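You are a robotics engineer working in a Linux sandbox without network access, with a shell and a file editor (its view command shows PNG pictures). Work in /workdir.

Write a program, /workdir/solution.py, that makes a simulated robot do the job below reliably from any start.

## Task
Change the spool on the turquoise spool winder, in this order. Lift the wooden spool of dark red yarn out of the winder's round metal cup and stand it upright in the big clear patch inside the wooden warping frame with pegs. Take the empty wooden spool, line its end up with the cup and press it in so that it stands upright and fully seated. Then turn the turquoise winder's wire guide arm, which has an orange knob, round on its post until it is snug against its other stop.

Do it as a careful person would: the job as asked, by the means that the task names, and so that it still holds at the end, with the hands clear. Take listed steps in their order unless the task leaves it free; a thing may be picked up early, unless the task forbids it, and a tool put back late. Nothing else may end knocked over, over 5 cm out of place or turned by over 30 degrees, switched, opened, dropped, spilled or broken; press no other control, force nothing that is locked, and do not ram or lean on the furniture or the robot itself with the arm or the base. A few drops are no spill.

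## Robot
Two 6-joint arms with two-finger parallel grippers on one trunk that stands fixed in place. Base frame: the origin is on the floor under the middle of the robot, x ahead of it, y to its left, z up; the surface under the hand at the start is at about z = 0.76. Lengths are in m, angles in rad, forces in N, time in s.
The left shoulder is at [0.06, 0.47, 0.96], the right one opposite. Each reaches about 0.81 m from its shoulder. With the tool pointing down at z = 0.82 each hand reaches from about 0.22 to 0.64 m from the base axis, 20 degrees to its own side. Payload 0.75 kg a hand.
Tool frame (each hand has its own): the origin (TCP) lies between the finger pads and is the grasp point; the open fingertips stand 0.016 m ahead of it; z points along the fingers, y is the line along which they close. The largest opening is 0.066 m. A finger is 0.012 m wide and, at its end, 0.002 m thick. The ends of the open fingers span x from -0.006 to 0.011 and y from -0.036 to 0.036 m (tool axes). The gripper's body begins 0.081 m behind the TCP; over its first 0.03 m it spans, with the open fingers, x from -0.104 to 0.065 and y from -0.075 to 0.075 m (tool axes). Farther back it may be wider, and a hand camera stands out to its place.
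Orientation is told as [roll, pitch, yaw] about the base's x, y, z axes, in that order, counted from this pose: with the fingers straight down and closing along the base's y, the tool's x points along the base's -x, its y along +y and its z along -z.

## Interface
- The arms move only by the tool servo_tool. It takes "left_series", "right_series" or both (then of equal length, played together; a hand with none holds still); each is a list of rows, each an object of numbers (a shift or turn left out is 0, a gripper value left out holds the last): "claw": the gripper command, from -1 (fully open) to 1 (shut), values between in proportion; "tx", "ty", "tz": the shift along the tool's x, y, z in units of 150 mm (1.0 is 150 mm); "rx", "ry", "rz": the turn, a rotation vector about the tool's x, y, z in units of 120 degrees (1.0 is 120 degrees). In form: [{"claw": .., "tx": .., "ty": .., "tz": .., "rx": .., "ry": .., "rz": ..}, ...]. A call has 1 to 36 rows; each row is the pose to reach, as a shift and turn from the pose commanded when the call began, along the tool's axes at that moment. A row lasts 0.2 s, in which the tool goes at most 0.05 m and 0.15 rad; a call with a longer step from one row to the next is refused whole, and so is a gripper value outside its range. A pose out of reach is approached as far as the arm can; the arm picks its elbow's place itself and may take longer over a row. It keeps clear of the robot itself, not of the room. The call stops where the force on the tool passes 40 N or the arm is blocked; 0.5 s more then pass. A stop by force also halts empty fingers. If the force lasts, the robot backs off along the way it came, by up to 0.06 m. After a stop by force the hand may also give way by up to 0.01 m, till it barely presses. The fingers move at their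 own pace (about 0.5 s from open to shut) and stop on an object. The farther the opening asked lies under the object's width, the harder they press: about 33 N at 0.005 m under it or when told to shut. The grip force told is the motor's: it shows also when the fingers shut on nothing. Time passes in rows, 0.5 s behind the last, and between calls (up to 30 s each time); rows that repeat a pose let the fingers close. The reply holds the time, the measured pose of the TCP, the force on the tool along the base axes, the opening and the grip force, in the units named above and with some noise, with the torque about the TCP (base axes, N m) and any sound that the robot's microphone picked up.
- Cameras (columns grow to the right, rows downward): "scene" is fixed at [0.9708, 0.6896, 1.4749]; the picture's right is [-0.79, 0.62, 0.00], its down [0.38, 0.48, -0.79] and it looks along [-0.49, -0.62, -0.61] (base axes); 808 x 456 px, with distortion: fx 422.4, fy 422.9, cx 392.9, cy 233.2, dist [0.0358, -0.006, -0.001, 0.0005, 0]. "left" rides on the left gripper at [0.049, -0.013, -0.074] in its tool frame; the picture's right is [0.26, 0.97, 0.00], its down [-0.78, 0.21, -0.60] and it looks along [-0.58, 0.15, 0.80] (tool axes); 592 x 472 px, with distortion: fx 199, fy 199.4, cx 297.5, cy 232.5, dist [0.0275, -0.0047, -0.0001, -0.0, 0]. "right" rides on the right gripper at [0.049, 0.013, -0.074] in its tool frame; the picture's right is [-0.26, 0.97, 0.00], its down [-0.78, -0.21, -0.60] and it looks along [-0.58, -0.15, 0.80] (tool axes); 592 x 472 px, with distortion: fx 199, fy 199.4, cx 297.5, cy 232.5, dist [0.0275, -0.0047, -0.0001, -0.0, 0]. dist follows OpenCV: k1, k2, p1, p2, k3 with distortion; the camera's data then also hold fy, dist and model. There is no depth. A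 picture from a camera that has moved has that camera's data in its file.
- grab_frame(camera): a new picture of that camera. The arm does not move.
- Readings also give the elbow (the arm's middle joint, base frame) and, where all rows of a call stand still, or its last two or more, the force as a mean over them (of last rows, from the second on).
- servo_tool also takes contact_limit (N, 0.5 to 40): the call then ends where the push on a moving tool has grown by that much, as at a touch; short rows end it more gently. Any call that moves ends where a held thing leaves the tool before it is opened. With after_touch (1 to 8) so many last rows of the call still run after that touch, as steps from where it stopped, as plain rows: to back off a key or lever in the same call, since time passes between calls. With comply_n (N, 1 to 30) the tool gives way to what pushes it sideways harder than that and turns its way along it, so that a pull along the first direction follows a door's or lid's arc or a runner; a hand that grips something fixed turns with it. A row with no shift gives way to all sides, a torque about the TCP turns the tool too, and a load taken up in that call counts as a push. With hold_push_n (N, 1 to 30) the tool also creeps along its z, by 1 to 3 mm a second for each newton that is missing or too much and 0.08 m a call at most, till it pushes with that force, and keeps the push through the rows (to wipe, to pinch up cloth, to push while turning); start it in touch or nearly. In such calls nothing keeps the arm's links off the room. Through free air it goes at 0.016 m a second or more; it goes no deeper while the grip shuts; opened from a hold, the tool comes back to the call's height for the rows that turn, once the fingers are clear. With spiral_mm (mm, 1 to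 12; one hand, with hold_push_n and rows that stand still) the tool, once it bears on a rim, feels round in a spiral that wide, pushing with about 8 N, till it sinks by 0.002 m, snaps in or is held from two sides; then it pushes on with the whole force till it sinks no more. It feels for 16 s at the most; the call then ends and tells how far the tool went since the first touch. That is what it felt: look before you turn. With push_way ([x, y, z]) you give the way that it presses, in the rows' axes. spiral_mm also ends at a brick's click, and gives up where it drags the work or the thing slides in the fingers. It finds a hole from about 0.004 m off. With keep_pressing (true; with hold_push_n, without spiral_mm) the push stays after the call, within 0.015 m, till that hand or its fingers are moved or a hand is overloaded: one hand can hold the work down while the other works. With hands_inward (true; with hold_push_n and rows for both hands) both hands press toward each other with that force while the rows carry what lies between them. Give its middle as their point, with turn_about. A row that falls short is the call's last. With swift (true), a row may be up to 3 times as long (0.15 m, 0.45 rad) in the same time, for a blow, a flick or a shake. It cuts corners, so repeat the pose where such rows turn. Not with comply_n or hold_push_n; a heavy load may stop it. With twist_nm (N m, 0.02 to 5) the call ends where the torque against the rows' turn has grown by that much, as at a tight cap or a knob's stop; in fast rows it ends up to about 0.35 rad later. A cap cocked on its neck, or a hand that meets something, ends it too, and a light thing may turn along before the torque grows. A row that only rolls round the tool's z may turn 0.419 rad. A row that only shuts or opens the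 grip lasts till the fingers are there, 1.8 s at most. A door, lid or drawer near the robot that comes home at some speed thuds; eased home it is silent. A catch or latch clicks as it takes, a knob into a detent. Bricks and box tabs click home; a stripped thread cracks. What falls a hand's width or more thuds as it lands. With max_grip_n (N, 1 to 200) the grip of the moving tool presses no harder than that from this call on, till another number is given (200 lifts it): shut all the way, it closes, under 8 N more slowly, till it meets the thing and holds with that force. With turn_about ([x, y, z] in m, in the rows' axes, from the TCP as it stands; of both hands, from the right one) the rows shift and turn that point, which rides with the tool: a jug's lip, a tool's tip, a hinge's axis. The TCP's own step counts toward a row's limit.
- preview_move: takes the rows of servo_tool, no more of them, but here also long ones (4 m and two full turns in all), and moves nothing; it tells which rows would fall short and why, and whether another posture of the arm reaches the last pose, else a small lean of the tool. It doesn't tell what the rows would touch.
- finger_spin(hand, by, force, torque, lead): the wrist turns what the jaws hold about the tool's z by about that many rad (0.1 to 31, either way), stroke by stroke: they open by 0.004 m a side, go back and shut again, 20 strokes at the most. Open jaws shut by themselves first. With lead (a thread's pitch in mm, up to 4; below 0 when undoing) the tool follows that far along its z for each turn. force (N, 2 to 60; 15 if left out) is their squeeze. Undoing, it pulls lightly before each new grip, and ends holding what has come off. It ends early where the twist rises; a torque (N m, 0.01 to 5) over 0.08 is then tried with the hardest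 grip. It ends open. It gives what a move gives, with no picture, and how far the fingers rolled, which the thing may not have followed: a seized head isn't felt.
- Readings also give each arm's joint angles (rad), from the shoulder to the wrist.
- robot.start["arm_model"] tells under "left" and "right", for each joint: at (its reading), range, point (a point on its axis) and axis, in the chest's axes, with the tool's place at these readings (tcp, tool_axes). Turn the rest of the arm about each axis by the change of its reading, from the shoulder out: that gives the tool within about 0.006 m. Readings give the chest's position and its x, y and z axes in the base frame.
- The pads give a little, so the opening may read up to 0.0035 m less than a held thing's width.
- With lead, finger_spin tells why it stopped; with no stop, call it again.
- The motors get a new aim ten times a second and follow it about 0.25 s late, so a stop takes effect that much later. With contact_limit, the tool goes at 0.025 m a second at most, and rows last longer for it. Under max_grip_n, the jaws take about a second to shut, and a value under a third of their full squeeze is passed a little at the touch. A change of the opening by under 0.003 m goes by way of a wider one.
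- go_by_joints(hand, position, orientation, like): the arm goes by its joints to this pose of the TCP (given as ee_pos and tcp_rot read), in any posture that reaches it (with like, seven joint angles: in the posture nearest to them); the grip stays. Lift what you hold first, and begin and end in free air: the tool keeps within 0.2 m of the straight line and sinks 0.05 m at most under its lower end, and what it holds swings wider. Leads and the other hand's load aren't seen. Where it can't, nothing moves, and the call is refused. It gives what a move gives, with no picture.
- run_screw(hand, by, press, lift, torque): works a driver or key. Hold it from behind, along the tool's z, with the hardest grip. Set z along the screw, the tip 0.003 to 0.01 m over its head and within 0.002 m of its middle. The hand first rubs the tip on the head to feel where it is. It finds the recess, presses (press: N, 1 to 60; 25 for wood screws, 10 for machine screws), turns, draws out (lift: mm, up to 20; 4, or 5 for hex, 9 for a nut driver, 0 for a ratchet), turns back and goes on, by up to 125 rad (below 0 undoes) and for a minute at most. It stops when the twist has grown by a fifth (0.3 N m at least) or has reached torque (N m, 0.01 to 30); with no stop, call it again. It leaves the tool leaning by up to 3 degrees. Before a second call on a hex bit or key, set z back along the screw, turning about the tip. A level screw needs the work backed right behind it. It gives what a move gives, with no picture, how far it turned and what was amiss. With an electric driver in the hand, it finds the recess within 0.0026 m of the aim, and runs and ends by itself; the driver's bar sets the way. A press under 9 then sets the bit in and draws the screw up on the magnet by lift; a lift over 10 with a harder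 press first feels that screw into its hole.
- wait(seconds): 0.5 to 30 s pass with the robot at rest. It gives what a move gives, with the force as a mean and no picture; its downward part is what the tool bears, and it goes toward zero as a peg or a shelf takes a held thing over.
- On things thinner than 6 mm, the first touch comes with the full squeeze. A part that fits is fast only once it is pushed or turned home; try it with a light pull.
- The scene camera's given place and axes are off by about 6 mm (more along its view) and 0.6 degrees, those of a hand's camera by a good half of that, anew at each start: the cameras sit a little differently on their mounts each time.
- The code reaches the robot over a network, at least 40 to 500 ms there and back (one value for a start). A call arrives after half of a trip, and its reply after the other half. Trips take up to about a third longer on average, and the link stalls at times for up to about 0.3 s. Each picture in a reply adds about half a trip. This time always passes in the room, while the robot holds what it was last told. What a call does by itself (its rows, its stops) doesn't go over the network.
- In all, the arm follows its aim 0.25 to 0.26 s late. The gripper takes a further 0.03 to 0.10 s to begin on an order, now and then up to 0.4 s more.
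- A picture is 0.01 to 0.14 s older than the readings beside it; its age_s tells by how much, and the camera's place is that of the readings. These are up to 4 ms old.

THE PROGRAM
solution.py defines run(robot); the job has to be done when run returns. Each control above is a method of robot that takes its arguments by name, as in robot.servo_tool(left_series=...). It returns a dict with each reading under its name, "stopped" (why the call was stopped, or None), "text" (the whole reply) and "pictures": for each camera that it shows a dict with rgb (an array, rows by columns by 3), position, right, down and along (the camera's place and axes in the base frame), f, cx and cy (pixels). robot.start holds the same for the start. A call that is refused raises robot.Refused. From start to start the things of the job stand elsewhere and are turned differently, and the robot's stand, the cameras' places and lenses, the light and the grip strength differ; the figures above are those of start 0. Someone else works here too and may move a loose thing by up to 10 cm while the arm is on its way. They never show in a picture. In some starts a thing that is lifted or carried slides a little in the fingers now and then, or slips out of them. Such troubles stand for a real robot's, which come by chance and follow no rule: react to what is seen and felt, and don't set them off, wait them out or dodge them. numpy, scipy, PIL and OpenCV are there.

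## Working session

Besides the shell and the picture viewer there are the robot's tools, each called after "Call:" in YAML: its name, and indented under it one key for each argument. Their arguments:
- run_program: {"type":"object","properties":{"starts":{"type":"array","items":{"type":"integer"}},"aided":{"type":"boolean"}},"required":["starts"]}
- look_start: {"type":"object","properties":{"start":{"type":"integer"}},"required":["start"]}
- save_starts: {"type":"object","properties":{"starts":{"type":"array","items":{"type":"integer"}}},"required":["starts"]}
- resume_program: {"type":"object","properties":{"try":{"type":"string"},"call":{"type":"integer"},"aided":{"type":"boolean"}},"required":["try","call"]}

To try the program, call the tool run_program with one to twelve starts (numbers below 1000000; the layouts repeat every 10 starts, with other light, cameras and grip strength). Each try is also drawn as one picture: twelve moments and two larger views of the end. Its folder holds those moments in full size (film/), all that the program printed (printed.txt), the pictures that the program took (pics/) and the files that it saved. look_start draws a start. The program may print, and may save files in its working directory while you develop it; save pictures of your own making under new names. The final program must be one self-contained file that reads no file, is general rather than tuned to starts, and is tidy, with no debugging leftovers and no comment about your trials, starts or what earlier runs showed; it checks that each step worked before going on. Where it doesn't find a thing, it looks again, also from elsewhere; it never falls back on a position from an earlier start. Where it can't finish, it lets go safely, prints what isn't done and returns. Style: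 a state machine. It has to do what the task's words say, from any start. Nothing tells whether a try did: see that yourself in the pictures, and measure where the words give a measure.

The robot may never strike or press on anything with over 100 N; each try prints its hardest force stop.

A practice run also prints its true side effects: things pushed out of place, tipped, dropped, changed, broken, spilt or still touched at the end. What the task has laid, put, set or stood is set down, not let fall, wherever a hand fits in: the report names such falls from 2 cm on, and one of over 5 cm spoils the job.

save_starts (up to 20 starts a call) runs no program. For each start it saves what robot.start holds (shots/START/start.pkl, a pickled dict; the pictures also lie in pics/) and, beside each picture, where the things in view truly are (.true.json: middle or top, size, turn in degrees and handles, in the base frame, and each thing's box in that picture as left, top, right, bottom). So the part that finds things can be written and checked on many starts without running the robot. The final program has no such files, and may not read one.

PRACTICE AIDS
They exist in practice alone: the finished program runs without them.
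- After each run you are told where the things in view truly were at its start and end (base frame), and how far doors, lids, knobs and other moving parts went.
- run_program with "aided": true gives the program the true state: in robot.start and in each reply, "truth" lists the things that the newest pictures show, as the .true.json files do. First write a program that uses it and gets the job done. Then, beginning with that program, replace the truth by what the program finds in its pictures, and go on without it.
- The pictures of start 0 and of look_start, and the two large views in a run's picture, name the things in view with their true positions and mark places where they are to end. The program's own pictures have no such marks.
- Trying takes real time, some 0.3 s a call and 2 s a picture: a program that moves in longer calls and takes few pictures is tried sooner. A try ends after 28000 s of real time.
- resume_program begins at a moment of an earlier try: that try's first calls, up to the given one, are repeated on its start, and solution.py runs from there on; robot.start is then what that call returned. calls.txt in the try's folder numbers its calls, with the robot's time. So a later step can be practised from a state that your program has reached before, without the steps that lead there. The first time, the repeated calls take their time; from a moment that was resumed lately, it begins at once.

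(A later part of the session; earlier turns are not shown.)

```bash
cd /workdir/dev && cat arm.py room.py dbg.py drop.py build.py sm.sh show.py res.py cal.py h5.py
```

```text
from vis import *
# ---
# A stance is a hand's place, its tilt from straight down away from the shoulder, and its roll, all as read.
# It needs five joints only: waist, shoulder, elbow, wrist and roll. The forearm stays untwisted.
SHOULDER = {"left": np.array([0.06, 0.47, 0.96]), "right": np.array([0.06, -0.47, 0.96])}
LINKS = np.array([0.3059, 0.3000, 0.1997])
NEAREST_WRIST, FARTHEST_WRIST = 0.15, 0.576
LOWEST_SHOULDER, WRIST_DOWN, WRIST_UP, MOST_ROLL = 0.2, -2.05, 1.78, 3.0
STIFFNESS = np.array([43.0, 230.0, 230.0, 37.0, 10.0])
FINGERS_DOWN = np.diag([-1.0, 1.0, -1.0])
OPENING = 0.066
OPEN, SHUT = -1.0, 1.0


class Trouble(Exception):
    """A step hasn't worked."""


def stance(point, tilt=0.0, roll=0.0):
    return np.r_[point, tilt, roll]


def claw_for(width):
    return 1 - 2 * width / OPENING


def step_between(a, b):
    """Shift and rotation vector from pose a to pose b, in the axes of a."""
    return a.local(b.origin), Rot.from_matrix(a.axes.T @ b.axes).as_rotvec()


def camera_of(view):
    return Pose(view.eye, Rot.from_matrix(view.axes.T).as_matrix())


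class Arm:
    """One arm with its camera. It leads its soft joints by their sag and friction, and learns their offsets."""

    def __init__(self, robot, side):
        self.robot, self.side, self.shoulder = robot, side, SHOULDER[side]
        self.reply = robot.start
        self.command = None
        self.trim = np.zeros((2, 5))
        self.offsets = np.zeros(6)
        picture = robot.start["pictures"].get(side) or robot.grab_frame(camera=side)["pictures"][side]
        self.given_mount = self.mount = self.reading.inverse().carrying(camera_of(View(picture)))

    @property
    def reading(self):
        axes = Rot.from_euler("xyz", self.reply[self.side + "_tcp_rot"]).as_matrix() @ FINGERS_DOWN
        return Pose(self.reply[self.side + "_ee_pos"], axes)

    @property
    def stance(self):
        return self.stance_of(self.reading)

    @property
    def pose(self):
        return self.truly(self.reading)

    @property
    def width(self):
        return self.reply[self.side + "_grip_width"]

    def outward(self, point):
        return heading(bearing_of(point[:3] - self.shoulder))

    def stance_of(self, read):
        axes = turn(-bearing_of(read.origin - self.shoulder) * UP) @ read.axes
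        return stance(read.origin, np.arctan2(axes[0, 2], -axes[2, 2]), np.arctan2(axes[1, 0], axes[1, 1]))

    def wrist(self, goal):
        """How far out and up from the shoulder the wrist is in a stance."""
        offset = goal[:3] - self.shoulder
        return np.hypot(*offset[:2]) - LINKS[2] * np.sin(goal[3]), offset[2] + LINKS[2] * np.cos(goal[3])

    def joints(self, goal):
        (out, up), (upper, fore, _) = self.wrist(goal), LINKS
        bend = np.arccos(np.clip((out ** 2 + up ** 2 - upper ** 2 - fore ** 2) / (2 * upper * fore), -0.97, 0.97))
        lift = np.arctan2(up, out) + np.arctan2(fore * np.sin(bend), upper + fore * np.cos(bend))
        return np.array([bearing_of(goal[:3] - self.shoulder), lift, -bend, goal[3] - np.pi / 2 - lift + bend, goal[4]])

    def tool(self, joints, twist=0.0):
        origin, axes = self.shoulder, turn(joints[0] * UP)
        for length, bend, spin in zip(LINKS, joints[1:4], (0.0, twist, joints[4])):
            axes = axes @ turn([0, -bend, 0]) @ turn([spin, 0, 0])
            origin = origin + length * axes[:, 0]
        return Pose(origin, axes @ turn([0, np.pi / 2, 0]))

    def error(self, goal):
        """Where the joints' offsets put the tool in a stance, in the axes of the tool as read."""
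        joints = self.joints(goal)
        return self.tool(joints).inverse().carrying(self.tool(joints + self.offsets[:5], self.offsets[5]))

    def truly(self, read):
        return read.carrying(self.error(self.stance_of(read)))

    def pose_in(self, goal):
        """The tool's true pose in a stance."""
        return Pose(goal[:3], self.tool(self.joints(goal)).axes).carrying(self.error(goal))

    def reaches(self, goal):
        _, shoulder, _, wrist, roll = self.joints(goal)
        return (NEAREST_WRIST < np.hypot(*self.wrist(goal)) < FARTHEST_WRIST and shoulder > LOWEST_SHOULDER
                and WRIST_DOWN < wrist < WRIST_UP and abs(roll) <= MOST_ROLL)

    def reachable(self, goal):
        """The stance, drawn in and tilted out as far as it takes to keep the elbow and the wrist at ease."""
        for _ in range(3):
            out, up = self.wrist(goal)
            excess = out - np.sqrt(max(FARTHEST_WRIST ** 2 - up ** 2, 0.01))
            goal = goal - stance(max(excess, 0.0) * self.outward(goal))
            goal[3] += max(WRIST_DOWN - self.joints(goal)[3], 0.0)
        return goal

    def bringing(self, point, tilt, roll, inner=np.zeros(3)):
        """The stance with this tilt and roll that truly brings an inner point of the tool to a point."""
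        goal = stance(point, tilt, roll)
        for _ in range(4):
            goal[:3] += point - self.pose_in(goal).place(inner)
        return goal

    def straddling(self, point, axis, tilt, roll, inner):
        """Like bringing, with the roll changed as little as it takes for the fingers to close across an axis."""
        for _ in range(2):
            x, y, _ = axis @ self.pose_in(stance(point, tilt, roll)).axes
            roll = np.clip(roll + np.arctan2(y * np.sign(x), abs(x) + 0.02), -MOST_ROLL, MOST_ROLL)
        return self.bringing(point, tilt, roll, inner)

    def putting(self, point, up, inner, flattest=np.pi):
        """Like bringing, with the tool's direction up upright as far as the reach and the flattest tilt allow."""
        goal = stance(point, np.arctan2(-up[0], -up[2]))
        for _ in range(3):
            out, aside, _ = self.pose_in(goal).axes @ up @ turn(self.joints(goal)[0] * UP)
            slope = np.sin(goal[3])
            goal = self.bringing(point, min(goal[3] + out, flattest), goal[4] + aside * slope / (slope ** 2 + 0.01), inner)
        for tilt in goal[3] + np.radians(np.arange(0.5, 15.0, 0.5)):
            if np.hypot(*self.wrist(goal)) >= FARTHEST_WRIST:
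                goal = self.bringing(point, tilt, goal[4], inner)
        return goal

    def lead(self, goal, way):
        """How far each joint's command must be ahead for it to go this way (from -1 to 1; at 0 it rests)."""
        stretch = np.hypot(*(goal[:2] - self.shoulder[:2])) - 0.5
        sag = np.array([0.0, 0.019 + 0.056 * stretch, 0.0075, 0.003, 0.0])
        friction = np.array([0.0026, 0.0185 + 0.029 * stretch, 0.007, 0.005, 0.008])
        down, up = self.trim
        return sag + (up + down) / 2 + way * np.maximum(friction + (up - down) / 2, 0)

    def anchor(self):
        """Gives the arm a command that is known, at the place where it stands."""
        command = self.joints(self.stance) + self.lead(self.stance, 0.0)
        tool, like = self.tool(command), list(self.reply[self.side + "_joint angles"])
        like[4] = 0.0
        self.reply = self.robot.go_by_joints(
            hand=self.side, position=tool.origin.tolist(), like=like,
            orientation=Rot.from_matrix(tool.axes @ FINGERS_DOWN).as_euler("xyz").tolist())
        if self.reply["stopped"]:
            raise Trouble(self.reply["stopped"])
        self.command = command

    def send(self, commands, claw=None, **options):
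        """Plays joint commands one after the other, in rows as short as the robot asks."""
        if self.command is None:
            self.anchor()
        path = [self.command]
        for command in commands:
            shift, spin = step_between(self.tool(path[-1]), self.tool(command))
            count = int(max(np.linalg.norm(shift) / 0.045, np.linalg.norm(spin) / 0.135)) + 1
            path += list(np.linspace(path[-1], command, count + 1)[1:])
        for first in range(1, len(path), 36):
            rows = []
            for command in path[first:first + 36]:
                shift, spin = step_between(self.tool(self.command), self.tool(command))
                values = np.r_[shift / 0.15, spin / np.radians(120), [] if claw is None else claw]
                rows.append(dict(zip(("tx", "ty", "tz", "rx", "ry", "rz", "claw"), values.tolist())))
            self.reply = self.robot.servo_tool(**{self.side + "_series": rows}, **options)
            self.command = command
            if self.reply["stopped"] or "out of reach" in self.reply["text"]:
                self.command = None
                raise Trouble(self.reply["stopped"] or "the arm fell short")

    def go(self, *goals, pace=0.03, free=True, **options):
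        """Moves through stances along straight lines; where it ends in free air, the miss trims the lead."""
        path = [self.stance]
        for goal in goals:
            change = goal - path[-1]
            count = int(max(np.linalg.norm(change[:3]) / pace, np.abs(change[3:]).max() / 0.1)) + 1
            path += list(np.linspace(path[-1], goal, count + 1)[1:])
        path[-1:] = [path[-2] + share * (goal - path[-2]) for share in (0.4, 0.7, 0.9, 1.0)]
        joints = np.array([self.joints(goal) for goal in path])
        moves = np.diff(joints, axis=0)
        moves[-4:] = moves[-4:].sum(0)
        ways = np.clip(moves / 0.001, -1, 1)
        commands = [q + self.lead(goal, way) for q, goal, way in zip(joints[1:], path[1:], ways)]
        self.send(commands + [commands[-1], joints[-1] + self.lead(goal, 0.0)], **options)
        if free:
            miss = np.clip(joints[-1] - self.joints(self.stance), -0.008, 0.008)
            self.trim = np.clip(self.trim + 0.25 * miss * [ways[-1] == -1, ways[-1] == 1], -0.015, 0.015)

    def settle(self, goal, within=0.0015, pace=0.015):
        """Goes to a stance and corrects till the tool is that near to it."""
        for _ in range(6):
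            self.go(goal, pace=pace)
            if np.linalg.norm((goal - self.stance) * [1, 1, 0.5, 0.08, 0.06]) < within:
                break

    def travel(self, goal, height, **options):
        """Goes to a stance by way of a height that clears everything."""
        over = [self.reachable(end + stance(max(height - end[2], 0.0) * UP)) for end in (self.stance, goal)]
        self.go(*over, goal, **options)

    def rise(self):
        self.go(self.reachable(self.stance + stance(0.07 * UP)), pace=0.012)

    def rest(self, rows=1, **options):
        """Stays where it is without pushing."""
        self.send([self.joints(self.stance) + self.lead(self.stance, 0.0)] * rows, **options)

    def press(self, force):
        """Pushes on what the hand touches with about this force, and keeps pushing."""
        joints = self.joints(self.stance)
        torque = np.array([self.tool(joints + step).origin - self.tool(joints).origin
                           for step in 1e-5 * np.eye(5)]) @ force / 1e-5
        lead = self.lead(self.stance, np.sign(torque) * [0, 1, 0, 0, 0])
        self.send([joints + lead + share * torque / STIFFNESS for share in (0.25, 0.5, 0.75, 1, 1)])

    def look(self, fingers_hide=True):
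        """A picture of this hand's camera, placed by the true tool pose."""
        view = View(self.robot.grab_frame(camera=self.side)["pictures"][self.side])
        view.read = camera_of(view).carrying(self.given_mount.inverse())
        view.tool = self.truly(view.read)
        camera = view.tool.carrying(self.mount)
        view.eye, view.axes = camera.origin, camera.axes.T
        for side in (-1, 1) if fingers_hide else ():
            view.hide(view.tool.place((FINGER_HULL + [0, self.width / 2, 0]) * [1, side, 1]))
        return view

    def calibrate(self, sightings, height):
        """Learns the camera's place and the joints' offsets from views of one upright thing with its fits.

        Gives the thing's pose, whose height is known, and how far off it the worst fit still lies."""
        views = [view for view, _ in sightings]
        eye = self.mount.origin + mount_error(views, views[0].tool, self.width)
        seen = [camera_of(view).inverse().carrying(fit) for view, fit in sightings]
        spread = np.r_[np.radians([0.01, 1.0, 1.0, 3.0, 4.0, 4.0, 0.3, 0.3, 0.3]), 0.1, 0.1, 0.3]
        first = sightings[0][1]

        def adopt(unknowns):
            self.offsets, spin, (x, y, yaw) = np.split(unknowns * spread, (6, 9))
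            self.mount = Pose(eye, turn(spin) @ self.given_mount.axes)
            thing = Pose(np.r_[first.origin[:2] + (x, y), height], turn((bearing_of(first.axes[:, 0]) + yaw) * UP))
            misses = [np.r_[step_between(thing, self.truly(view.read).carrying(self.mount).carrying(fit))]
                      for view, fit in zip(views, seen)]
            return thing, np.array(misses) * [1, 1, 1, 0.2, 0.2, 0.2]

        best = least_squares(lambda unknowns: np.r_[adopt(unknowns)[1].ravel() / 0.0008, unknowns], np.zeros(12))
        thing, misses = adopt(best.x)
        return thing, np.abs(misses).max()
from find import *
from arm import *
# ---
# Blocks that stand in the way, each as middle x, y, half widths x, y and top, in the axes of their thing.
ROBOT_BLOCKS = [(0.0, 0.0, 0.2, 0.7, 0.835)]
SPOOL_BLOCKS = [(0.0, 0.0, 0.04, 0.04, SPOOL_H)]
WINDER_BLOCKS = [(-0.04, 0.03, 0.11, 0.15, -0.013),  # housing
                 (0.0, 0.0, 0.033, 0.033, CUP.high),  # cup
                 (0.0, 0.116, 0.024, 0.024, 0.02),  # dome on the plate
                 (-0.06, 0.045, 0.008, 0.008, 0.02),  # switch
                 (-0.01, -0.105, 0.05, 0.012, KNOB.high)]  # post and guide arm
FRAME_BLOCKS = ([(peg.x, peg.y, PEG.radius, PEG.radius, PEG.high) for peg in FRAME]
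                + [(x, 0.0, 0.024, FRAME_Y + 0.03, PEG.low) for x in (-FRAME_X, FRAME_X)]
                + [(0.0, y, FRAME_X + 0.03, 0.024, 0.05) for y in (-FRAME_Y, FRAME_Y)])
CONES = (0.09, 0.08, 0.18)

# Points that fill the open hand, in tool axes: fingers, body, camera and wrist.
HAND = np.concatenate(
    [(np.linspace(FINGER_HULL[:, None], FINGER_HULL[None], 5).reshape(-1, 3) + [0, OPENING / 2, 0]) * [1, side, 1]
     for side in (-1, 1)]
    + [lattice(spans, 0.015) + middle for spans, middle in (((0.045, 0.075, 0.015), (0.02, 0.0, -0.096)),
                                                            ((0.03, 0.075, 0.015), (-0.074, 0.0, -0.096)),
                                                            ((0.015, 0.03, 0.015), (0.049, 0.0, -0.08)),
                                                            ((0.03, 0.03, 0.06), (0.0, 0.0, -0.18)))])


def spool_points(pose):
    """Points all round a spool."""
    rim = SPOOL_R * heading(np.linspace(0, 2 * np.pi, 16))
    return pose.place(np.concatenate([rim + height * UP for height in np.linspace(0, SPOOL_H, 5)]))


class Room:
    """What stands on the table, as blocks."""

    def __init__(self, winder, frame, patch, spool):
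        cones = [tuple(frame.local(corner)[:2]) + CONES for corner in frame_corners(frame)
                 if np.linalg.norm(corner - patch) > 0.1]
        self.things = [(Pose(np.zeros(3)), ROBOT_BLOCKS), (winder, WINDER_BLOCKS), (frame, FRAME_BLOCKS + cones),
                       (spool, SPOOL_BLOCKS)]

    def gap(self, points):
        """How near the points come to the blocks."""
        gaps = []
        for pose, blocks in self.things:
            local, blocks = pose.local(points)[:, None], np.array(blocks)
            beside = np.max(np.abs(local[..., :2] - blocks[:, :2]) - blocks[:, 2:4], -1)
            gaps.append(np.maximum(beside, local[..., 2] - blocks[:, 4]).min())
        return min(gaps)

    def clearance(self, tool):
        """How near the open hand comes to the blocks or the table."""
        points = tool.place(HAND)
        return min(self.gap(points), points[:, 2].min() - TABLE)
# ---
import pickle as _pk, sys as _sys, io as _io, time as _time
_LOG=[]; _N=[0]; _T={}; _EV=[]
np.set_printoptions(precision=1,suppress=True,linewidth=200)
_send=Arm.send
def _line(self,what):
    r=self.reply; h=self.side
    extra={a:b for a,b in r.items() if not a.startswith(('left_','right_','chest','left joints','right joints')) and a not in ('text','pictures','truth','clock','stopped')}
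    tr=''
    for t in r.get('truth',[]):
        if 'centre' in t: _T[t['name']]=t
        if t['name'] in ('full spool','empty spool') and h=='left' and np.linalg.norm(self.pose.origin-t['centre'])<0.3: tr+=' %s%s/%s'%(t['name'][0],np.round(np.array(t['centre'])*1e3).astype(int),t['tilt'])
        if t['name'].endswith('guide arm') and h=='right': tr+=' g%s'%t['now']
    g=getattr(self,'_goal',None); self._goal=None; k=np.array([1e3,1e3,1e3,57.3,57.3])
    print('  #',h[0],what,'t%.1f'%r['clock'],self.stance*k,'' if g is None else 'miss %s'%((self.stance-g)*k)[:3],'F',np.array(r[h+'_wrist_force']).round().astype(int),'w%.1f/%.0f'%(self.width*1e3,r[h+'_gripper_force']),(r['stopped'] or '')[:60],{a:b for a,b in extra.items() if not a.startswith('stopped')} or '',tr)
def _dsend(self,*a,**k):
    try: return _send(self,*a,**k)
    finally: _line(self,_sys._getframe(1).f_code.co_name)
Arm.send=_dsend
_go=Arm.go
def _dgo(self,*g,**k):
    self._goal=g[-1]; return _go(self,*g,**k)
Arm.go=_dgo
_vinit=View.__init__
def _dinit(self,p):
    _vinit(self,p); self.pic=p; _N[0]+=1; self.n=_N[0]; self.truth=dict(_T)
View.__init__=_dinit
_refine=refine; _S=['']
def refine(view,parts,pose,*a,**k):
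    f=_refine(view,parts,pose,*a,**k); t=getattr(view,'tool',None)
    _LOG.append(dict(n=view.n,state=_S[0],truth=view.truth,pic=view.pic,eye=view.eye,axes=view.axes,open=np.packbits(view.open>0),tool=t and (t.origin,t.axes),read=t and (view.read.origin,view.read.axes),parts=[tuple(p) for p in parts],prior=(pose.origin,pose.axes),fit=(f.origin,f.axes,f.match,f.seen)))
    if f.match>0.4 and _sys._getframe(1).f_code.co_name not in ('find_fallen',): print('  # fit',len(_LOG)-1,'v%d'%view.n,len(parts),parts[min(1,len(parts)-1)].stuff,f.origin*1e3,np.degrees(Rot.from_matrix(f.axes).as_rotvec() if len(parts)>3 else f.axis),'m%.2f s%.2f'%(f.match,f.seen))
    return f
_cal=Arm.calibrate
def _dcal(self,s,h):
    p,m=_cal(self,s,h); print('  # CAL',self.side,np.degrees(self.offsets),'mount',(self.mount.origin-self.given_mount.origin)*1e3,'->',p.origin*1e3,'yaw %.1f miss %.1f'%(np.degrees(bearing_of(p.axes[:,0])),m*1e3),' '.join('%.2f'%f.match for _,f in s)); return p,m
Arm.calibrate=_dcal
_ch=Job.see_hold
def _dch(self,*a):
    v=_ch(self,*a); h=min((self.hold.at(HEAD_MIDDLE),self.hold.at(FOOT_MIDDLE)),key=np.linalg.norm); print('  # HOLD',h*1e3,'tilt %.0f side %.0f m%.2f'%(np.degrees(slant_of(self.hold.axis)),np.degrees(self.hold.axis[1]),self.hold.match*v)); return v
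Job.see_hold=_dch
_cg=Job.choose_grip
def _dcg(self):
    print('  # SPOOL',self.spool.at(0.0515)*1e3,'lean %.0f to %.0f m%.2f'%(np.degrees(angle(self.spool.axis,UP)),np.degrees(bearing_of(self.spool.axis)),self.spool.match))
    _LOG[-1]['job']=dict(winder=vars(self.winder),frame=vars(self.frame),patch=self.patch,step=self.step,seen={k[1].stuff:vars(v) for k,v in self.last_seen.items()},offsets=self.left.offsets)
    g=_cg(self); s=self.at_grip(g); t=self.left.pose_in(s)
    print('  # GRIP %s t%.0f r%.0f slant %.0f gap %.0f'%('head' if g.height>0.05 else 'foot',np.degrees(s[3]),np.degrees(s[4]),np.degrees(slant_of(self.spool.axis@t.axes)),1e3*self.room().clearance(t))); return g
Job.choose_grip=_dcg
_lo=Job.lower
def _dlo(self,g):
    _lo(self,g); print('  # TAP',self.left.pose.carrying(self.hold).origin*1e3,'gap %.0f'%(1e3*self.room().clearance(self.left.pose)))
Job.lower=_dlo
_gs=guide_swing
def guide_swing(*a):
    r=_gs(*a); print('  # GUIDE %.2f %.0f'%(r[0],np.degrees(r[1]))); return r
def _wrap(n):
    f=getattr(Job,n)
    def g(self):
        _S[0]=n; print('  # STATE',n,'cpu %.0f'%_time.process_time()); return f(self)
    g.__name__=n; setattr(Job,n,g)
_ns=list(vars(Job))
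for _n in _ns[_ns.index('survey'):]:
    if not _n.startswith('_') and _n!='at_knob': _wrap(_n)
_run=run
def run(robot):
    real=_sys.stdout; buf=_sys.stdout=_io.StringIO()
    try: _run(robot)
    finally:
        _sys.stdout=real; import re
        open('trace.txt','w').write(re.sub(r'\[ ','[',re.sub(' +',' ',buf.getvalue().replace('  # ','')))); _pk.dump(_LOG,open('log.pkl','wb'))
        print('\n'.join(l for l in buf.getvalue().splitlines() if not l.startswith('  #')))
# ---
_DROPS={'stand_spool':1,'seat_spool':1}
_send2=Arm.send
def _dropsend(self,commands,*a,**k):
    if _DROPS.get(_S[0]) and len(commands)>10:
        _DROPS[_S[0]]-=1; rng=np.random.default_rng(int(abs(self.offsets[3])*1e4)+len(_S[0]))
        n=int(rng.integers(2,len(commands)-5)); print('  # DROP',n,'of',len(commands)-5)
        real=self.robot
        class R:
            def servo_tool(s,left_series):
                for r in left_series[-2:]: r['claw']=-1.0
                return real.servo_tool(left_series=left_series)
        self.robot=R()
        try: _send2(self,commands[:n+1])
        except Trouble: pass
        self.robot=real; self.rest(4,claw=SHUT)
        raise Trouble('induced drop')
    return _send2(self,commands,*a,**k)
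Arm.send=_dropsend
_ji=Job.__init__
def _dji(self,r): _ji(self,r); self.todo.discard(SWING)
Job.__init__=_dji
import sys
def body(f): s=open('/workdir/dev/'+f).read(); return s.split('# ---\n',1)[-1].strip('\n')
fs=['vis.py','find.py','arm.py','room.py','job.py']+sys.argv[1:]
open('/workdir/solution.py','w').write('\n\n\n'.join(map(body,fs))+'\n')
import symtable,builtins,re
src=open('/workdir/solution.py').read(); top=symtable.symtable(src,'s','exec')
known={s.get_name() for s in top.get_symbols() if s.is_assigned() or s.is_imported() or s.is_namespace()}|set(dir(builtins))
def walk(t):
    for s in t.get_symbols():
        if s.is_global() and s.is_referenced() and s.get_name() not in known: print('UNDEFINED',t.get_name(),s.get_name())
    for c in t.get_children(): walk(c)
walk(top)
defs=set(re.findall(r'def (\w+)',src)); attrs=set(re.findall(r'\.(\w+)(?=[\w., ]*? = )',src))|set(re.findall(r'\.(\w+),',src))
for a in set(re.findall(r'\b(?:self|arm|job|self\.left|self\.right)\.(\w+)',src)):
    if a not in defs|attrs: print('ATTR?',a)
for n in (known-set(dir(builtins)))|defs:
    if len(re.findall(r'\b%s\b'%n,src))<2 and n!='run' and not n.startswith('_'): print('UNUSED',n)
for d in /workdir/runs/$1_*$2; do echo "== $(basename $d)"; grep "^HOLD\|^TAP\|^GUIDE\|^GRIP\|^SPOOL\|^DROP\|^[a-z_]*: \|^Done\|^Not done" $d/trace.txt | sed 's/HOLD //; s/tilt //; s/side //; s/\(\.[0-9][0-9]\)[0-9]*/\1/g; s/\([0-9]\)\.[0-9]\? *\([] ]\)/\1\2/g' | cut -c1-90 | tr '\n' ';'; echo; done
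import sys,glob,pickle
from dr import *
from mont import mont
def rundir(run):
    run,_,s=str(run).partition('.'); return glob.glob('/workdir/runs/%03d_start%s'%(int(run),s or '*'))[0]
def loadlog(run): return pickle.load(open(rundir(run)+'/log.pkl','rb'))
def mkview(e):
    v=View(e['pic']); v.eye,v.axes=e['eye'],e['axes']; v.open=np.unpackbits(e['open'])[:v.open.size].reshape(v.open.shape).astype(np.float32)
    if e['tool']: v.tool=Pose(*e['tool'])
    return v
if __name__=='__main__':
    out=[]
    for a in sys.argv[1:]:
        run,_,ids=a.partition(':'); L=loadlog(run)
        for i in ([int(x) for x in ids.split(',')] if ids else [i for i,e in enumerate(L) if e['tool']]):
            e=L[i]; parts=[Part(*p) for p in e['parts']]
            im=draw(mkview(e),[(parts,Pose(*e['fit']))],((130,0,470,255) if len(parts)<5 else (60,0,540,360)) if e['tool'] else None).copy()
            cv2.putText(im,'%s:%d m%.2f'%(run,i,e['fit'][2]),(5,im.shape[0]-10),0,im.shape[0]/450,(255,255,0),2); out.append(im)
    c=2 if len(out)<=4 else 3 if len(out)<=6 else 4 if len(out)<=16 else 6
    w=min(600,1560//c); mont(out,'/tmp/z.png',min(c,len(out)),w,w*3//4)
from cal import *
out=[]
for a in sys.argv[1:]:
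    run,i=a.split(':'); e=loadlog(run)[int(i)]; v=mkview(e); f=Pose(*e['fit']); ps=[Part(*p) for p in e['parts']]
    k=3; im=cv2.resize((np.clip(v.rgb,0,1)**0.8*255).astype(np.uint8),None,fx=k,fy=k,interpolation=cv2.INTER_CUBIC)
    o,off,clear=resid(v,ps,f,2.5)
    for u,n,d,c,b in zip(o.uv,o.normal,off,clear,o.border):
        if abs(u).max()<2000: cv2.circle(im,tuple(((u+.5)*k).astype(int).tolist()),2,(0,0,255) if not b else (255,0,255) if c<0.4 else (0,255,0) if abs(d)<1 else (255,0,0),-1)
    c=np.clip(v.project(f.at(0.05)),135,v.size-135).astype(int); out.append(im[(c[1]-135)*k:(c[1]+135)*k,(c[0]-135)*k:(c[0]+135)*k])
mont(out,'/tmp/z.png',min(3,len(out)),520,520)
from show import *
from find import *
import vis
np.set_printoptions(precision=1,suppress=True,linewidth=200)
def resid(view,parts,pose,win=3):
    o=Outline(view,parts,pose,max(0.0015,2.5/view.scale(pose.at(0.05)))); off,clear=edge_offsets(view,o,win); return o,off,clear
def calibrate(items,fixed=(),iters=6,win0=5):
    """items: (view,[names],pose); P: name->Part; joint fit of dims (radius,low,high,x,y) and poses"""
    for it in range(iters):
        names=list(P); n=6*len(names); H=np.zeros((n+6*len(items),)*2); g=np.zeros(len(H)); win=max(2.5,win0-it)
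        for k,(v,ns,pose) in enumerate(items):
            parts=[P[a] for a in ns]; o,off,clear=resid(v,parts,pose,win); loc=pose.local(Outline(v,[q._replace(rounding=0) for q in parts],pose,max(0.0015,2.5/v.scale(pose.at(0.05)))).points)
            d=np.array([np.abs(np.hypot(loc[:,0]-p.x,loc[:,1]-p.y)-p.radius)+np.maximum(p.low-loc[:,2],0)+np.maximum(loc[:,2]-p.high,0) for p in parts]); idx=d.argmin(0)
            sl=lambda m:np.sum((v.project(o.points+1e-5*m)-o.uv)*o.normal,1)/1e-5
            J=np.zeros((len(off),len(H)))
            for i,(a,p) in enumerate(zip(ns,parts)):
                m=idx==i; j=6*names.index(a); rad=unit((loc-[p.x,p.y,0])*[1,1,0])@pose.axes.T
                J[:,j]=m*sl(rad); J[:,j+1]=m*(np.abs(loc[:,2]-p.low)<1e-6)*sl(pose.axis); J[:,j+2]=m*(np.abs(loc[:,2]-p.high)<1e-6)*sl(pose.axis)
                o2=Outline(v,[q._replace(rounding=q.rounding+1e-4) for q in parts],pose,max(0.0015,2.5/v.scale(pose.at(0.05)))); J[:,j+5]=m*np.sum((o2.uv-o.uv)*o.normal,1)/1e-4
                J[:,j+3]=m*sl(pose.axes[:,0]); J[:,j+4]=m*sl(pose.axes[:,1])
            for c,e in enumerate(np.eye(3)): J[:,n+6*k+c]=sl(e); J[:,n+6*k+3+c]=sl(np.cross(e,o.points-pose.origin))
            w=clear*np.where(o.border,1,0.3)/(1+(off/(0.5*win))**2)**2; H+=J.T@(J*w[:,None]); g+=J.T@(w*off)
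        reg=np.r_[[1e12 if (a in fixed or (a,f) in fixed) else 2e5 for a in names for f in 'rlhxyb'],np.ones(6*len(items))*10]
        s=np.linalg.solve(H+np.diag(reg),g)
        for i,a in enumerate(names):
            p=P[a]; d=s[6*i:6*i+6]; P[a]=p._replace(radius=p.radius+d[0],low=p.low+d[1],high=p.high+d[2],x=p.x+d[3],y=p.y+d[4],rounding=max(0,p.rounding+d[5]))
        for k,it_ in enumerate(items): d=s[n+6*k:n+6*k+6]; it_[2]=Pose(it_[2].origin+d[:3],turn(d[3:])@it_[2].axes)
    for a,p in P.items(): print(a,np.array([p.radius,p.low,p.high,p.x,p.y])*1e3)
    for v,ns,pose in items:
        f=refine(v,[P[a] for a in ns],pose); print(f.origin*1e3,np.degrees(Rot.from_matrix(f.axes).as_rotvec()),'m%.2f'%f.match)
P=dict(foot=FOOT,yarn=FULL[1],core=EMPTY[1],head=HEAD,cup=CUP,plate=WINDER[1],run=WINDER[2],zero=WINDER[3],knob=knob_at(0.0))
W=['cup','plate','run','zero','knob']; F=['foot','yarn','head']; E=['foot','core','head']
if __name__=='__main__':
    L=loadlog(4); items=[[mkview(L[i]),ns,Pose(*L[i]['fit'])] for i,ns in ((2,F+W),(4,F+W),(5,F+W),(20,W),(24,W),(25,W),(26,W),(27,W))]
    for it in items: it[2]=refine(it[0],[P[a] for a in it[1]],it[2])
    calibrate(items,fixed=['foot','yarn','head','core']+[(a,f) for a in ('cup','run','zero','knob') for f in 'xy'],iters=14,win0=7)
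    mont([draw(v,[([P[a] for a in ns],p)],(140,0,500,240),2) for v,ns,p in [items[i] for i in (0,1,3,4,5,7)]],'/tmp/z.png',3,600,400)
from cal import *
def flipped(p): return Pose(p.at(SPOOL_H),p.axes*[1,-1,-1])
for s in (14,15,16,18,20,22):
    L=loadlog('13.%d'%s); last={}
    for i,e in enumerate(L):
        if e['tool'] and len(e['parts'])==3 and e['fit'][2]>0.6: last[e['n']]=i
    r=[]
    for i in last.values():
        e=L[i]; v=mkview(e); ps=FULL if e['parts'][1][3]=='yarn' else EMPTY; f=Pose(*e['fit'])
        a=refine(v,ps,f,first=0.003); b=refine(v,ps,flipped(f),first=0.003)
        r.append('%d%s%.0f:%.0f/%.0f'%(i,ps[1].stuff[0],100*np.linalg.norm(f.at(0.1)-v.eye),a.match*100,b.match*100))
    print(s,' '.join(r))
```

```bash
cd /workdir/dev && python3 build.py && wc -l ../solution.py && awk 'length>120' ../solution.py
```

```text
1227 ../solution.py
            leads += comb(view, spool, Pose(WORKPLACE.at(height) - SPOOL_H / 2 * axes[:, 2], axes), WORKPLACE_SPANS, 0.008)
            goal = self.bringing(point, min(goal[3] + out, flattest), goal[4] + aside * slope / (slope ** 2 + 0.01), inner)
            _, fit = self.search("the spool", lambda view: (guess := find_spool(view, self.parts)) and self.inspect(guess))
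```

Call:
run_program:
  starts: [100,101,102]

```text
start 100: the program ran to its end; ended at 185 s after 87 calls; force stops 0; side effects: none; picture: runs/016_start100/film.png
truly, at the start (base frame, m): full spool middle [0.48, -0.08, 0.887], turned -90.0 degrees; space inside the warping board top [0.75, 0.32, 0.76], turned -90.0 degrees; empty spool middle [0.391, 0.205, 0.811], turned -180.0 degrees; spool winder chuck top [0.48, -0.08, 0.836], turned -90.0 degrees; spool winder guide arm middle [0.455, -0.185, 0.89], turned to 0.0 degrees (shut 0.0, open 75.0); counter zero key middle [0.37, -0.055, 0.824], slid to -0.0 (shut 0.0, open 0.002); spool winder run key middle [0.37, -0.12, 0.824], slid to -0.0 (shut 0.0, open 0.002); spool winder middle [0.44, -0.05, 0.808], turned -90.0 degrees; spool winder chuck middle [0.48, -0.08, 0.835], turned to -0.0 degrees (shut 0.0, open 360.0)
truly, at the end (base frame, m): full spool middle [0.761, 0.319, 0.812], turned -49.0 degrees; space inside the warping board top [0.75, 0.32, 0.76], turned -90.0 degrees; empty spool middle [0.481, -0.08, 0.887], turned 161.0 degrees; spool winder chuck top [0.48, -0.08, 0.836], turned -90.0 degrees; spool winder guide arm middle [0.436, -0.161, 0.89], turned to 75.0 degrees (shut 0.0, open 75.0); spool winder cord middle [0.479, -0.358, 0.769]
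truly, parts that move: spool winder guide arm turns from 0 (shut) to 75 (open) degrees: 0 at the start, 0 to 75 on the way, 75 at the end; counter zero key slides from 0 (shut) to 2 (open) mm: -0 at the start, -0 to -0 on the way, -0 at the end; spool winder run key slides from 0 (shut) to 2 (open) mm: -0 at the start, -0 to -0 on the way, -0 at the end; spool winder chuck turns from 0 (shut) to 360 (open) degrees: -0 at the start, -0.1 to 1.9 on the way, -0.1 at the end
Done.

start 101: the program ran to its end; ended at 184 s after 89 calls; force stops 0; side effects: none; picture: runs/016_start101/film.png
truly, at the start (base frame, m): full spool middle [0.43, -0.08, 0.887], turned -90.0 degrees; space inside the warping board top [0.7, 0.32, 0.76], turned -90.0 degrees; empty spool middle [0.319, 0.22, 0.811], turned -79.0 degrees; spool winder chuck top [0.43, -0.08, 0.836], turned -90.0 degrees; spool winder guide arm middle [0.405, -0.185, 0.89], turned to 0.0 degrees (shut 0.0, open 75.0); spool winder run key middle [0.32, -0.12, 0.824], slid to -0.0 (shut 0.0, open 0.002); counter zero key middle [0.32, -0.055, 0.824], slid to -0.0 (shut 0.0, open 0.002); spool winder chuck middle [0.43, -0.08, 0.835], turned to -0.0 degrees (shut 0.0, open 360.0); spool winder middle [0.39, -0.05, 0.808], turned -90.0 degrees; taut yarn hank middle [0.576, 0.2, 0.813], turned -90.0 degrees; spool winder cord middle [0.429, -0.358, 0.769]
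truly, at the end (base frame, m): full spool middle [0.712, 0.32, 0.812], turned -48.0 degrees; empty spool middle [0.43, -0.081, 0.887], turned -90.0 degrees; spool winder chuck top [0.43, -0.08, 0.836], turned -90.0 degrees; spool winder guide arm middle [0.386, -0.161, 0.89], turned to 75.0 degrees (shut 0.0, open 75.0); spool winder cord middle [0.429, -0.358, 0.769]; spool winder plug middle [0.573, -0.42, 0.78], turned -88.0 degrees
truly, parts that move: spool winder guide arm turns from 0 (shut) to 75 (open) degrees: 0 at the start, 0 to 75 on the way, 75 at the end; spool winder run key slides from 0 (shut) to 2 (open) mm: -0 at the start, -0 to -0 on the way, -0 at the end; counter zero key slides from 0 (shut) to 2 (open) mm: -0 at the start, -0 to -0 on the way, -0 at the end; spool winder chuck turns from 0 (shut) to 360 (open) degrees: -0 at the start, -6.3 to 1 on the way, -6.3 at the end
Done.

start 102: the program ran to its end; ended at 202 s after 88 calls; force stops 0; side effects: none; picture: runs/016_start102/film.png
truly, at the start (base frame, m): full spool middle [0.43, -0.08, 0.887], turned -90.0 degrees; space inside the warping board top [0.7, 0.32, 0.76], turned -90.0 degrees; empty spool middle [0.319, 0.213, 0.811], turned 25.0 degrees; spool winder chuck top [0.43, -0.08, 0.836], turned -90.0 degrees; spool winder guide arm middle [0.405, -0.185, 0.89], turned to 0.0 degrees (shut 0.0, open 75.0); spool winder run key middle [0.32, -0.12, 0.824], slid to -0.0 (shut 0.0, open 0.002); counter zero key middle [0.32, -0.055, 0.824], slid to -0.0 (shut 0.0, open 0.002); spool winder chuck middle [0.43, -0.08, 0.835], turned to -0.0 degrees (shut 0.0, open 360.0); spool winder middle [0.39, -0.05, 0.808], turned -90.0 degrees; taut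 yarn hank middle [0.576, 0.2, 0.813], turned -90.0 degrees; spool winder cord middle [0.429, -0.358, 0.769]
truly, at the end (base frame, m): full spool middle [0.71, 0.32, 0.812], turned -48.0 degrees; empty spool middle [0.429, -0.081, 0.887], turned 14.0 degrees; spool winder chuck top [0.43, -0.08, 0.836], turned -90.0 degrees; spool winder guide arm middle [0.386, -0.161, 0.89], turned to 75.0 degrees (shut 0.0, open 75.0); spool winder cord middle [0.429, -0.358, 0.769]; spool winder plug middle [0.573, -0.42, 0.78], turned -88.0 degrees
truly, parts that move: spool winder guide arm turns from 0 (shut) to 75 (open) degrees: 0 at the start, 0 to 75 on the way, 75 at the end; spool winder run key slides from 0 (shut) to 2 (open) mm: -0 at the start, -0 to -0 on the way, -0 at the end; counter zero key slides from 0 (shut) to 2 (open) mm: -0 at the start, -0 to -0 on the way, -0 at the end; spool winder chuck turns from 0 (shut) to 360 (open) degrees: -0 at the start, -3.4 to 0.6 on the way, -3.4 at the end
Done.
```

View /workdir/runs/016_start100/film.png

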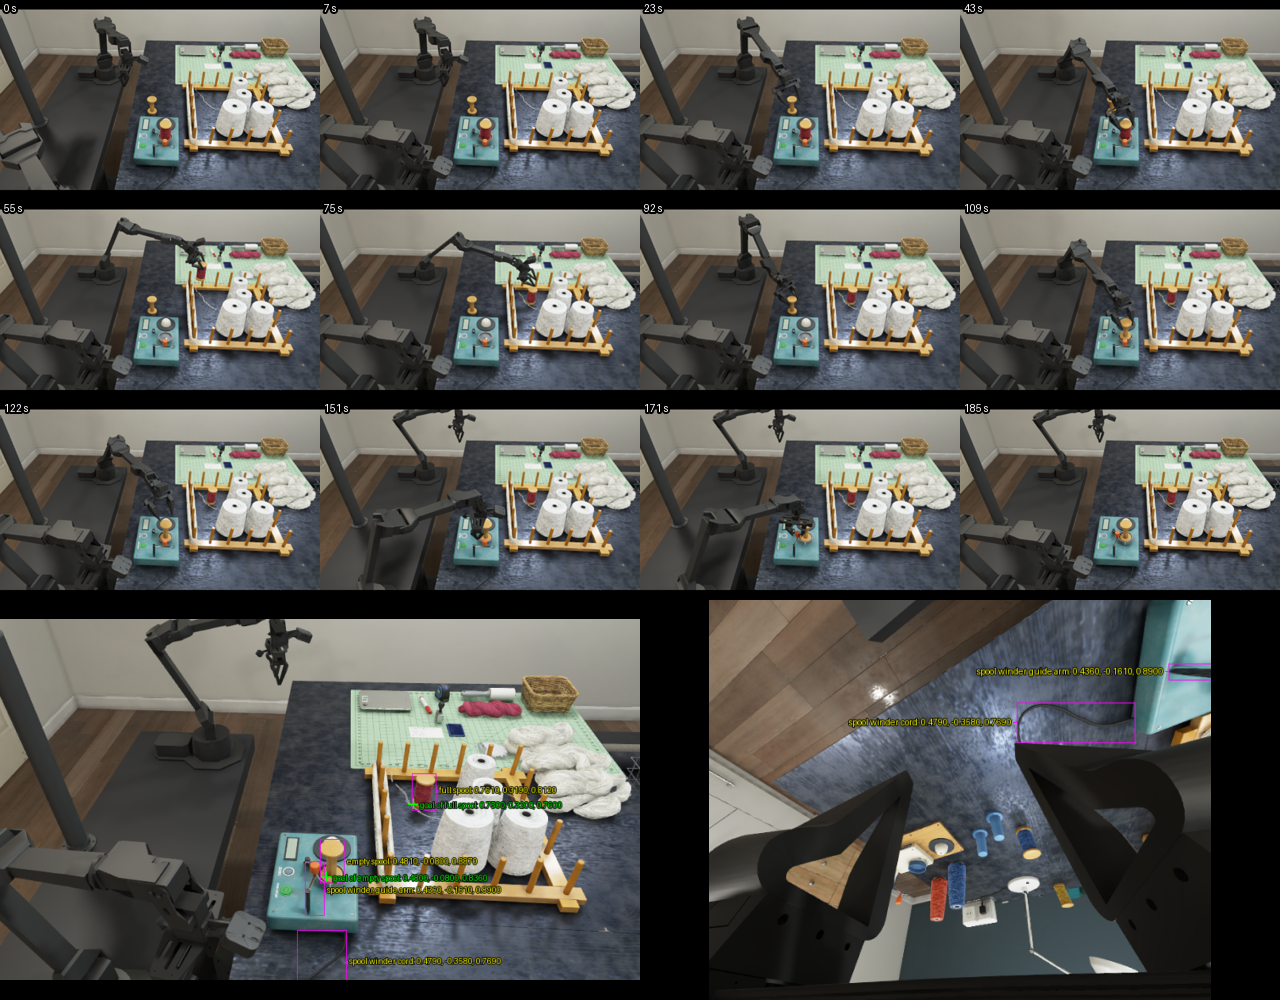

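```bash
cd /workdir/dev && cp ../solution.py sol_v3_clean.py && cp job.py job_v3.py && cp arm.py arm_v3.py && cp room.py room_v3.py && cp find.py find_v3.py && cp vis.py vis_v3.py; ls ../runs/015_start31 ../runs/015_start31/film; grep -n "STATE stand_spool" -A12 ../runs/013_start21/trace.txt | cut -c1-220 | head -40
```

```text
../runs/015_start31:
calls.txt
film
film.png
log.pkl
pics
printed.txt
solution.py
trace.txt

../runs/015_start31/film:
00_0s.png
01_6s.png
02_9s.png
03_17s.png
04_33s.png
05_46s.png
06_57s.png
07_87s.png
08_98s.png
09_104s.png
10_127s.png
11_134s.png
48:STATE stand_spool cpu 12
49-fit 29 v13 3 yarn [443.7 -67.8 867.2] [-0.2 -0.4 57.3] m0.92 s0.65
50-fit 30 v13 3 yarn [443.7 -67.8 867.2] [-0.2 -0.4 57.3] m0.92 s0.65
51-HOLD [-0.1 0.4 -6.2] tilt 49.9 side -0.0 m0.92
52-l go t51.0 [457.2 -36.4 1044.6 49.1 -2.3] miss [-180. -382.2 18. ] F [-14 16 -6] w0.0/25 stopped in row 8 (left hand): the held thing left the tool; the commanded pose is now the measured one {'stopped in row 8 (left 
53-stand_spool: stopped in row 8 (left hand): the held thing left the tool; the commanded pose is now the measured one
54-STATE regroup cpu 12
55-l rest t52.6 [457.4 -37.5 1044.2 48.9 -2.2] F [10 -13 5] w0.0/25 f[509 -58 846]/129
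56-l rest t54.0 [457.8 -37.2 1044.5 49. -2. ] F [-4 8 -6] w65.9/0 f[509 -58 846]/129
57-l go t56.8 [458.1 -36.9 1113.6 48.9 -2. ] miss [0.3 0.3 -0.9] F [-4 6 -6] w65.9/0 f[509 -58 846]/129
58-STATE find_spool cpu 12
59-l go t59.7 [394. 35.2 1145.9 29.6 -0. ] miss [0.9 -1.5 -4.8] F [-2 5 -11] w65.9/0 
60-fit 31 v14 3 yarn [487.5 -9.8 923.1] [-9.5 1.3 56.5] m0.23 s1.00
```

```bash
cd /workdir/dev && export OMP_NUM_THREADS=1; grep -n "^fit\|^STATE\|^HOLD\|^GRIP" ../runs/015_start32/trace.txt | sed -n '28,110p' | cut -c1-100
```

```text
38:fit 28 v12 3 yarn [439.8 -73.6 836.7] [-0.2 0. 57.3] m0.84 s0.67
41:fit 29 v13 3 yarn [440.3 -73.4 837.4] [-0.2 0. 57.3] m0.83 s0.77
42:fit 30 v13 3 yarn [440.3 -73.5 837.4] [-0.2 0. 57.3] m0.83 s0.77
43:fit 31 v13 3 yarn [440.2 -73.6 942.3] [-0.1 0.1 -57.3] m0.69 s0.74
44:HOLD [-0.8 0.4 -7.2] tilt 50 side -0 m0.83
46:fit 32 v14 3 yarn [441. -73.4 867.7] [-0.2 -0.2 57.3] m0.84 s0.77
47:fit 33 v14 3 yarn [441. -73.4 867.7] [-0.2 -0.2 57.3] m0.83 s0.77
48:fit 34 v14 3 yarn [440.8 -73.7 972.8] [0.1 0.2 -57.3] m0.71 s0.74
49:HOLD [-0.8 0.4 -7.2] tilt 50 side -0 m0.83
50:STATE stand_spool cpu 13
55:STATE regroup cpu 13
56:STATE next_step cpu 13
57:STATE check_spool cpu 13
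59:fit 36 v15 3 yarn [783.7 -500.9 760. ] [0. -0. 57.3] m0.51 s1.00
60:fit 118 v16 3 yarn [312.8 233.6 760. ] [0. 0. 57.3] m0.54 s1.00
62:fit 222 v17 3 yarn [529.1 215.1 788.4] [-56.2 11.1 -0.2] m0.92 s1.00
63:STATE take_spool cpu 38
65:GRIP head t-1 r156 slant 90 gap 4
67:fit 223 v18 3 yarn [530.2 213.4 787.2] [-56.2 11.1 2.2] m0.77 s0.64
69:fit 224 v19 3 yarn [530. 213.4 789.7] [-56.2 11. 0.5] m0.70 s0.54
71:fit 225 v20 3 yarn [530.6 213.7 789.8] [-56.3 10.8 0.7] m0.72 s0.60
72:fit 226 v20 3 yarn [530.6 213.7 789.8] [-56.3 10.8 0.7] m0.72 s0.60
73:fit 227 v20 3 yarn [429.8 233. 790.9] [56.3 -10.7 -0.4] m0.80 s0.60
74:HOLD [-0.4 0.4 -0.6] tilt -91 side -1 m0.80
76:fit 228 v21 3 yarn [429. 233. 820.7] [56.3 -10.6 -1. ] m0.73 s0.60
77:fit 229 v21 3 yarn [429. 233. 820.7] [56.3 -10.6 -1. ] m0.73 s0.60
78:fit 230 v21 3 yarn [532.2 213.7 818.2] [-56.3 10.6 1.6] m0.60 s0.58
79:HOLD [-0.4 0.3 -0.6] tilt -91 side -1 m0.73
80:STATE rest_spool cpu 40
81:fit 231 v22 3 yarn [429.2 233. 820.8] [56.3 -10.6 -1.1] m0.73 s0.60
82:fit 232 v22 3 yarn [429.2 233. 820.7] [56.3 -10.6 -1. ] m0.73 s0.60
83:fit 233 v22 3 yarn [532.3 213.7 818.3] [-56.3 10.6 1.6] m0.59 s0.58
84:HOLD [-0.4 0.3 -0.6] tilt -91 side -1 m0.73
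86:fit 234 v23 3 yarn [459.6 287.8 846.7] [-45.2 35.2 -0.3] m0.71 s0.60
87:fit 235 v23 3 yarn [459.6 287.8 846.7] [-45.2 35.2 -0.3] m0.71 s0.60
88:fit 236 v23 3 yarn [376.9 352.5 845.1] [45. -35.4 1.3] m0.61 s0.59
89:HOLD [-0.7 0.5 -0.4] tilt -92 side -2 m0.71
99:STATE check_spool cpu 44
101:fit 237 v24 3 yarn [457. 282.2 788.1] [-44.2 36.3 3.5] m0.74 s1.00
102:STATE take_spool cpu 44
104:GRIP head t34 r-161 slant 53 gap 11
106:fit 238 v25 3 yarn [459.6 276.3 786.5] [-44. 36.6 3.7] m0.79 s1.00
108:fit 239 v26 3 yarn [462. 275.8 790.2] [-43.6 37.2 -0.6] m0.77 s0.69
111:fit 240 v27 3 yarn [463.7 276.7 791.4] [-44.2 36.5 -0.9] m0.76 s0.70
112:fit 241 v27 3 yarn [464. 276.4 792.3] [-44.1 36.5 -1.8] m0.78 s0.73
113:fit 242 v27 3 yarn [382.5 343.7 790.3] [44.2 -36.4 0.4] m0.76 s0.70
114:HOLD [-1.4 0.5 0.8] tilt 58 side 1 m0.78
116:fit 243 v28 3 yarn [464.8 278.9 826.8] [-44.2 36.4 -1.8] m0.78 s0.72
117:fit 244 v28 3 yarn [464.8 278.9 826.8] [-44.2 36.4 -1.8] m0.78 s0.72
118:fit 245 v28 3 yarn [383.2 345.8 824.6] [44.3 -36.3 0.6] m0.76 s0.71
119:HOLD [-1.3 0.4 0.6] tilt 58 side 1 m0.78
120:STATE rest_spool cpu 46
121:fit 246 v29 3 yarn [464.8 278.9 826.8] [-44.2 36.4 -1.9] m0.78 s0.72
122:fit 247 v29 3 yarn [464.8 278.9 826.8] [-44.2 36.4 -1.9] m0.78 s0.72
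123:fit 248 v29 3 yarn [383.2 345.8 824.5] [44.3 -36.3 0.7] m0.76 s0.71
124:HOLD [-1.3 0.4 0.6] tilt 58 side 1 m0.78
126:fit 249 v30 3 yarn [442.4 394.5 819.5] [0.2 -0.3 57.3] m0.68 s0.73
127:fit 250 v30 3 yarn [442.4 394.5 819.5] [0.2 -0.3 57.3] m0.72 s0.73
128:fit 251 v30 3 yarn [442.4 394. 922.4] [0.2 0.3 -57.3] m0.56 s0.68
129:HOLD [-1.3 0.6 1. ] tilt 58 side 1 m0.72
140:STATE check_spool cpu 48
142:fit 252 v31 3 yarn [444.9 392.9 761. ] [-2.9 0.7 57.2] m0.90 s1.00
143:STATE take_spool cpu 48
145:GRIP head t54 r-3 slant 52 gap 67
147:fit 253 v32 3 yarn [447.3 392.1 759.4] [-3.5 0.7 57.2] m0.83 s0.57
149:fit 254 v33 3 yarn [449.1 393.7 762.4] [-8.7 -1.3 56.6] m0.54 s0.61
154:fit 255 v34 3 yarn [447.6 393.1 762. ] [-8. -2.1 56.7] m0.50 s0.75
155:fit 256 v34 3 yarn [447.7 393.1 762.1] [-8. -2.2 56.7] m0.50 s0.75
156:fit 257 v34 3 yarn [447. 391.6 761. ] [-9.9 3.2 56.3] m0.44 s0.71
157:fit 258 v34 3 yarn [444.5 392.9 756.8] [-0.5 -1.2 57.3] m0.70 s0.71
158:fit 259 v34 3 yarn [444.5 392.9 756.8] [-0.5 -1.2 57.3] m0.69 s0.71
159:fit 260 v34 3 yarn [443.5 390.7 861.9] [0.6 1.2 -57.3] m0.69 s0.72
160:HOLD [-1.5 0.3 1.7] tilt 55 side 2 m0.69
162:fit 261 v35 3 yarn [444. 394.6 790.1] [0.6 -1.4 57.3] m0.69 s0.71
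163:fit 262 v35 3 yarn [444. 394.6 790.1] [0.6 -1.4 57.3] m0.69 s0.71
164:fit 263 v35 3 yarn [444.9 392.2 895.2] [-0.5 1.4 -57.3] m0.68 s0.72
165:HOLD [-1.6 0.4 2.7] tilt 55 side 2 m0.69
166:STATE stand_spool cpu 51
168:fit 264 v36 3 yarn [635.2 349.4 931.5] [0.9 -0.2 57.3] m0.73 s0.71
169:fit 265 v36 3 yarn [635.2 349.4 931.5] [0.9 -0.2 57.3] m0.73 s0.71
170:fit 266 v36 3 yarn [636.8 349. 1036.6] [-0.8 0.2 -57.3] m0.71 s0.72
171:HOLD [-1.6 0.4 3.3] tilt 56 side 2 m0.73
173:fit 267 v37 3 yarn [713.4 330.4 795. ] [0.7 0.2 57.3] m0.71 s0.71
```

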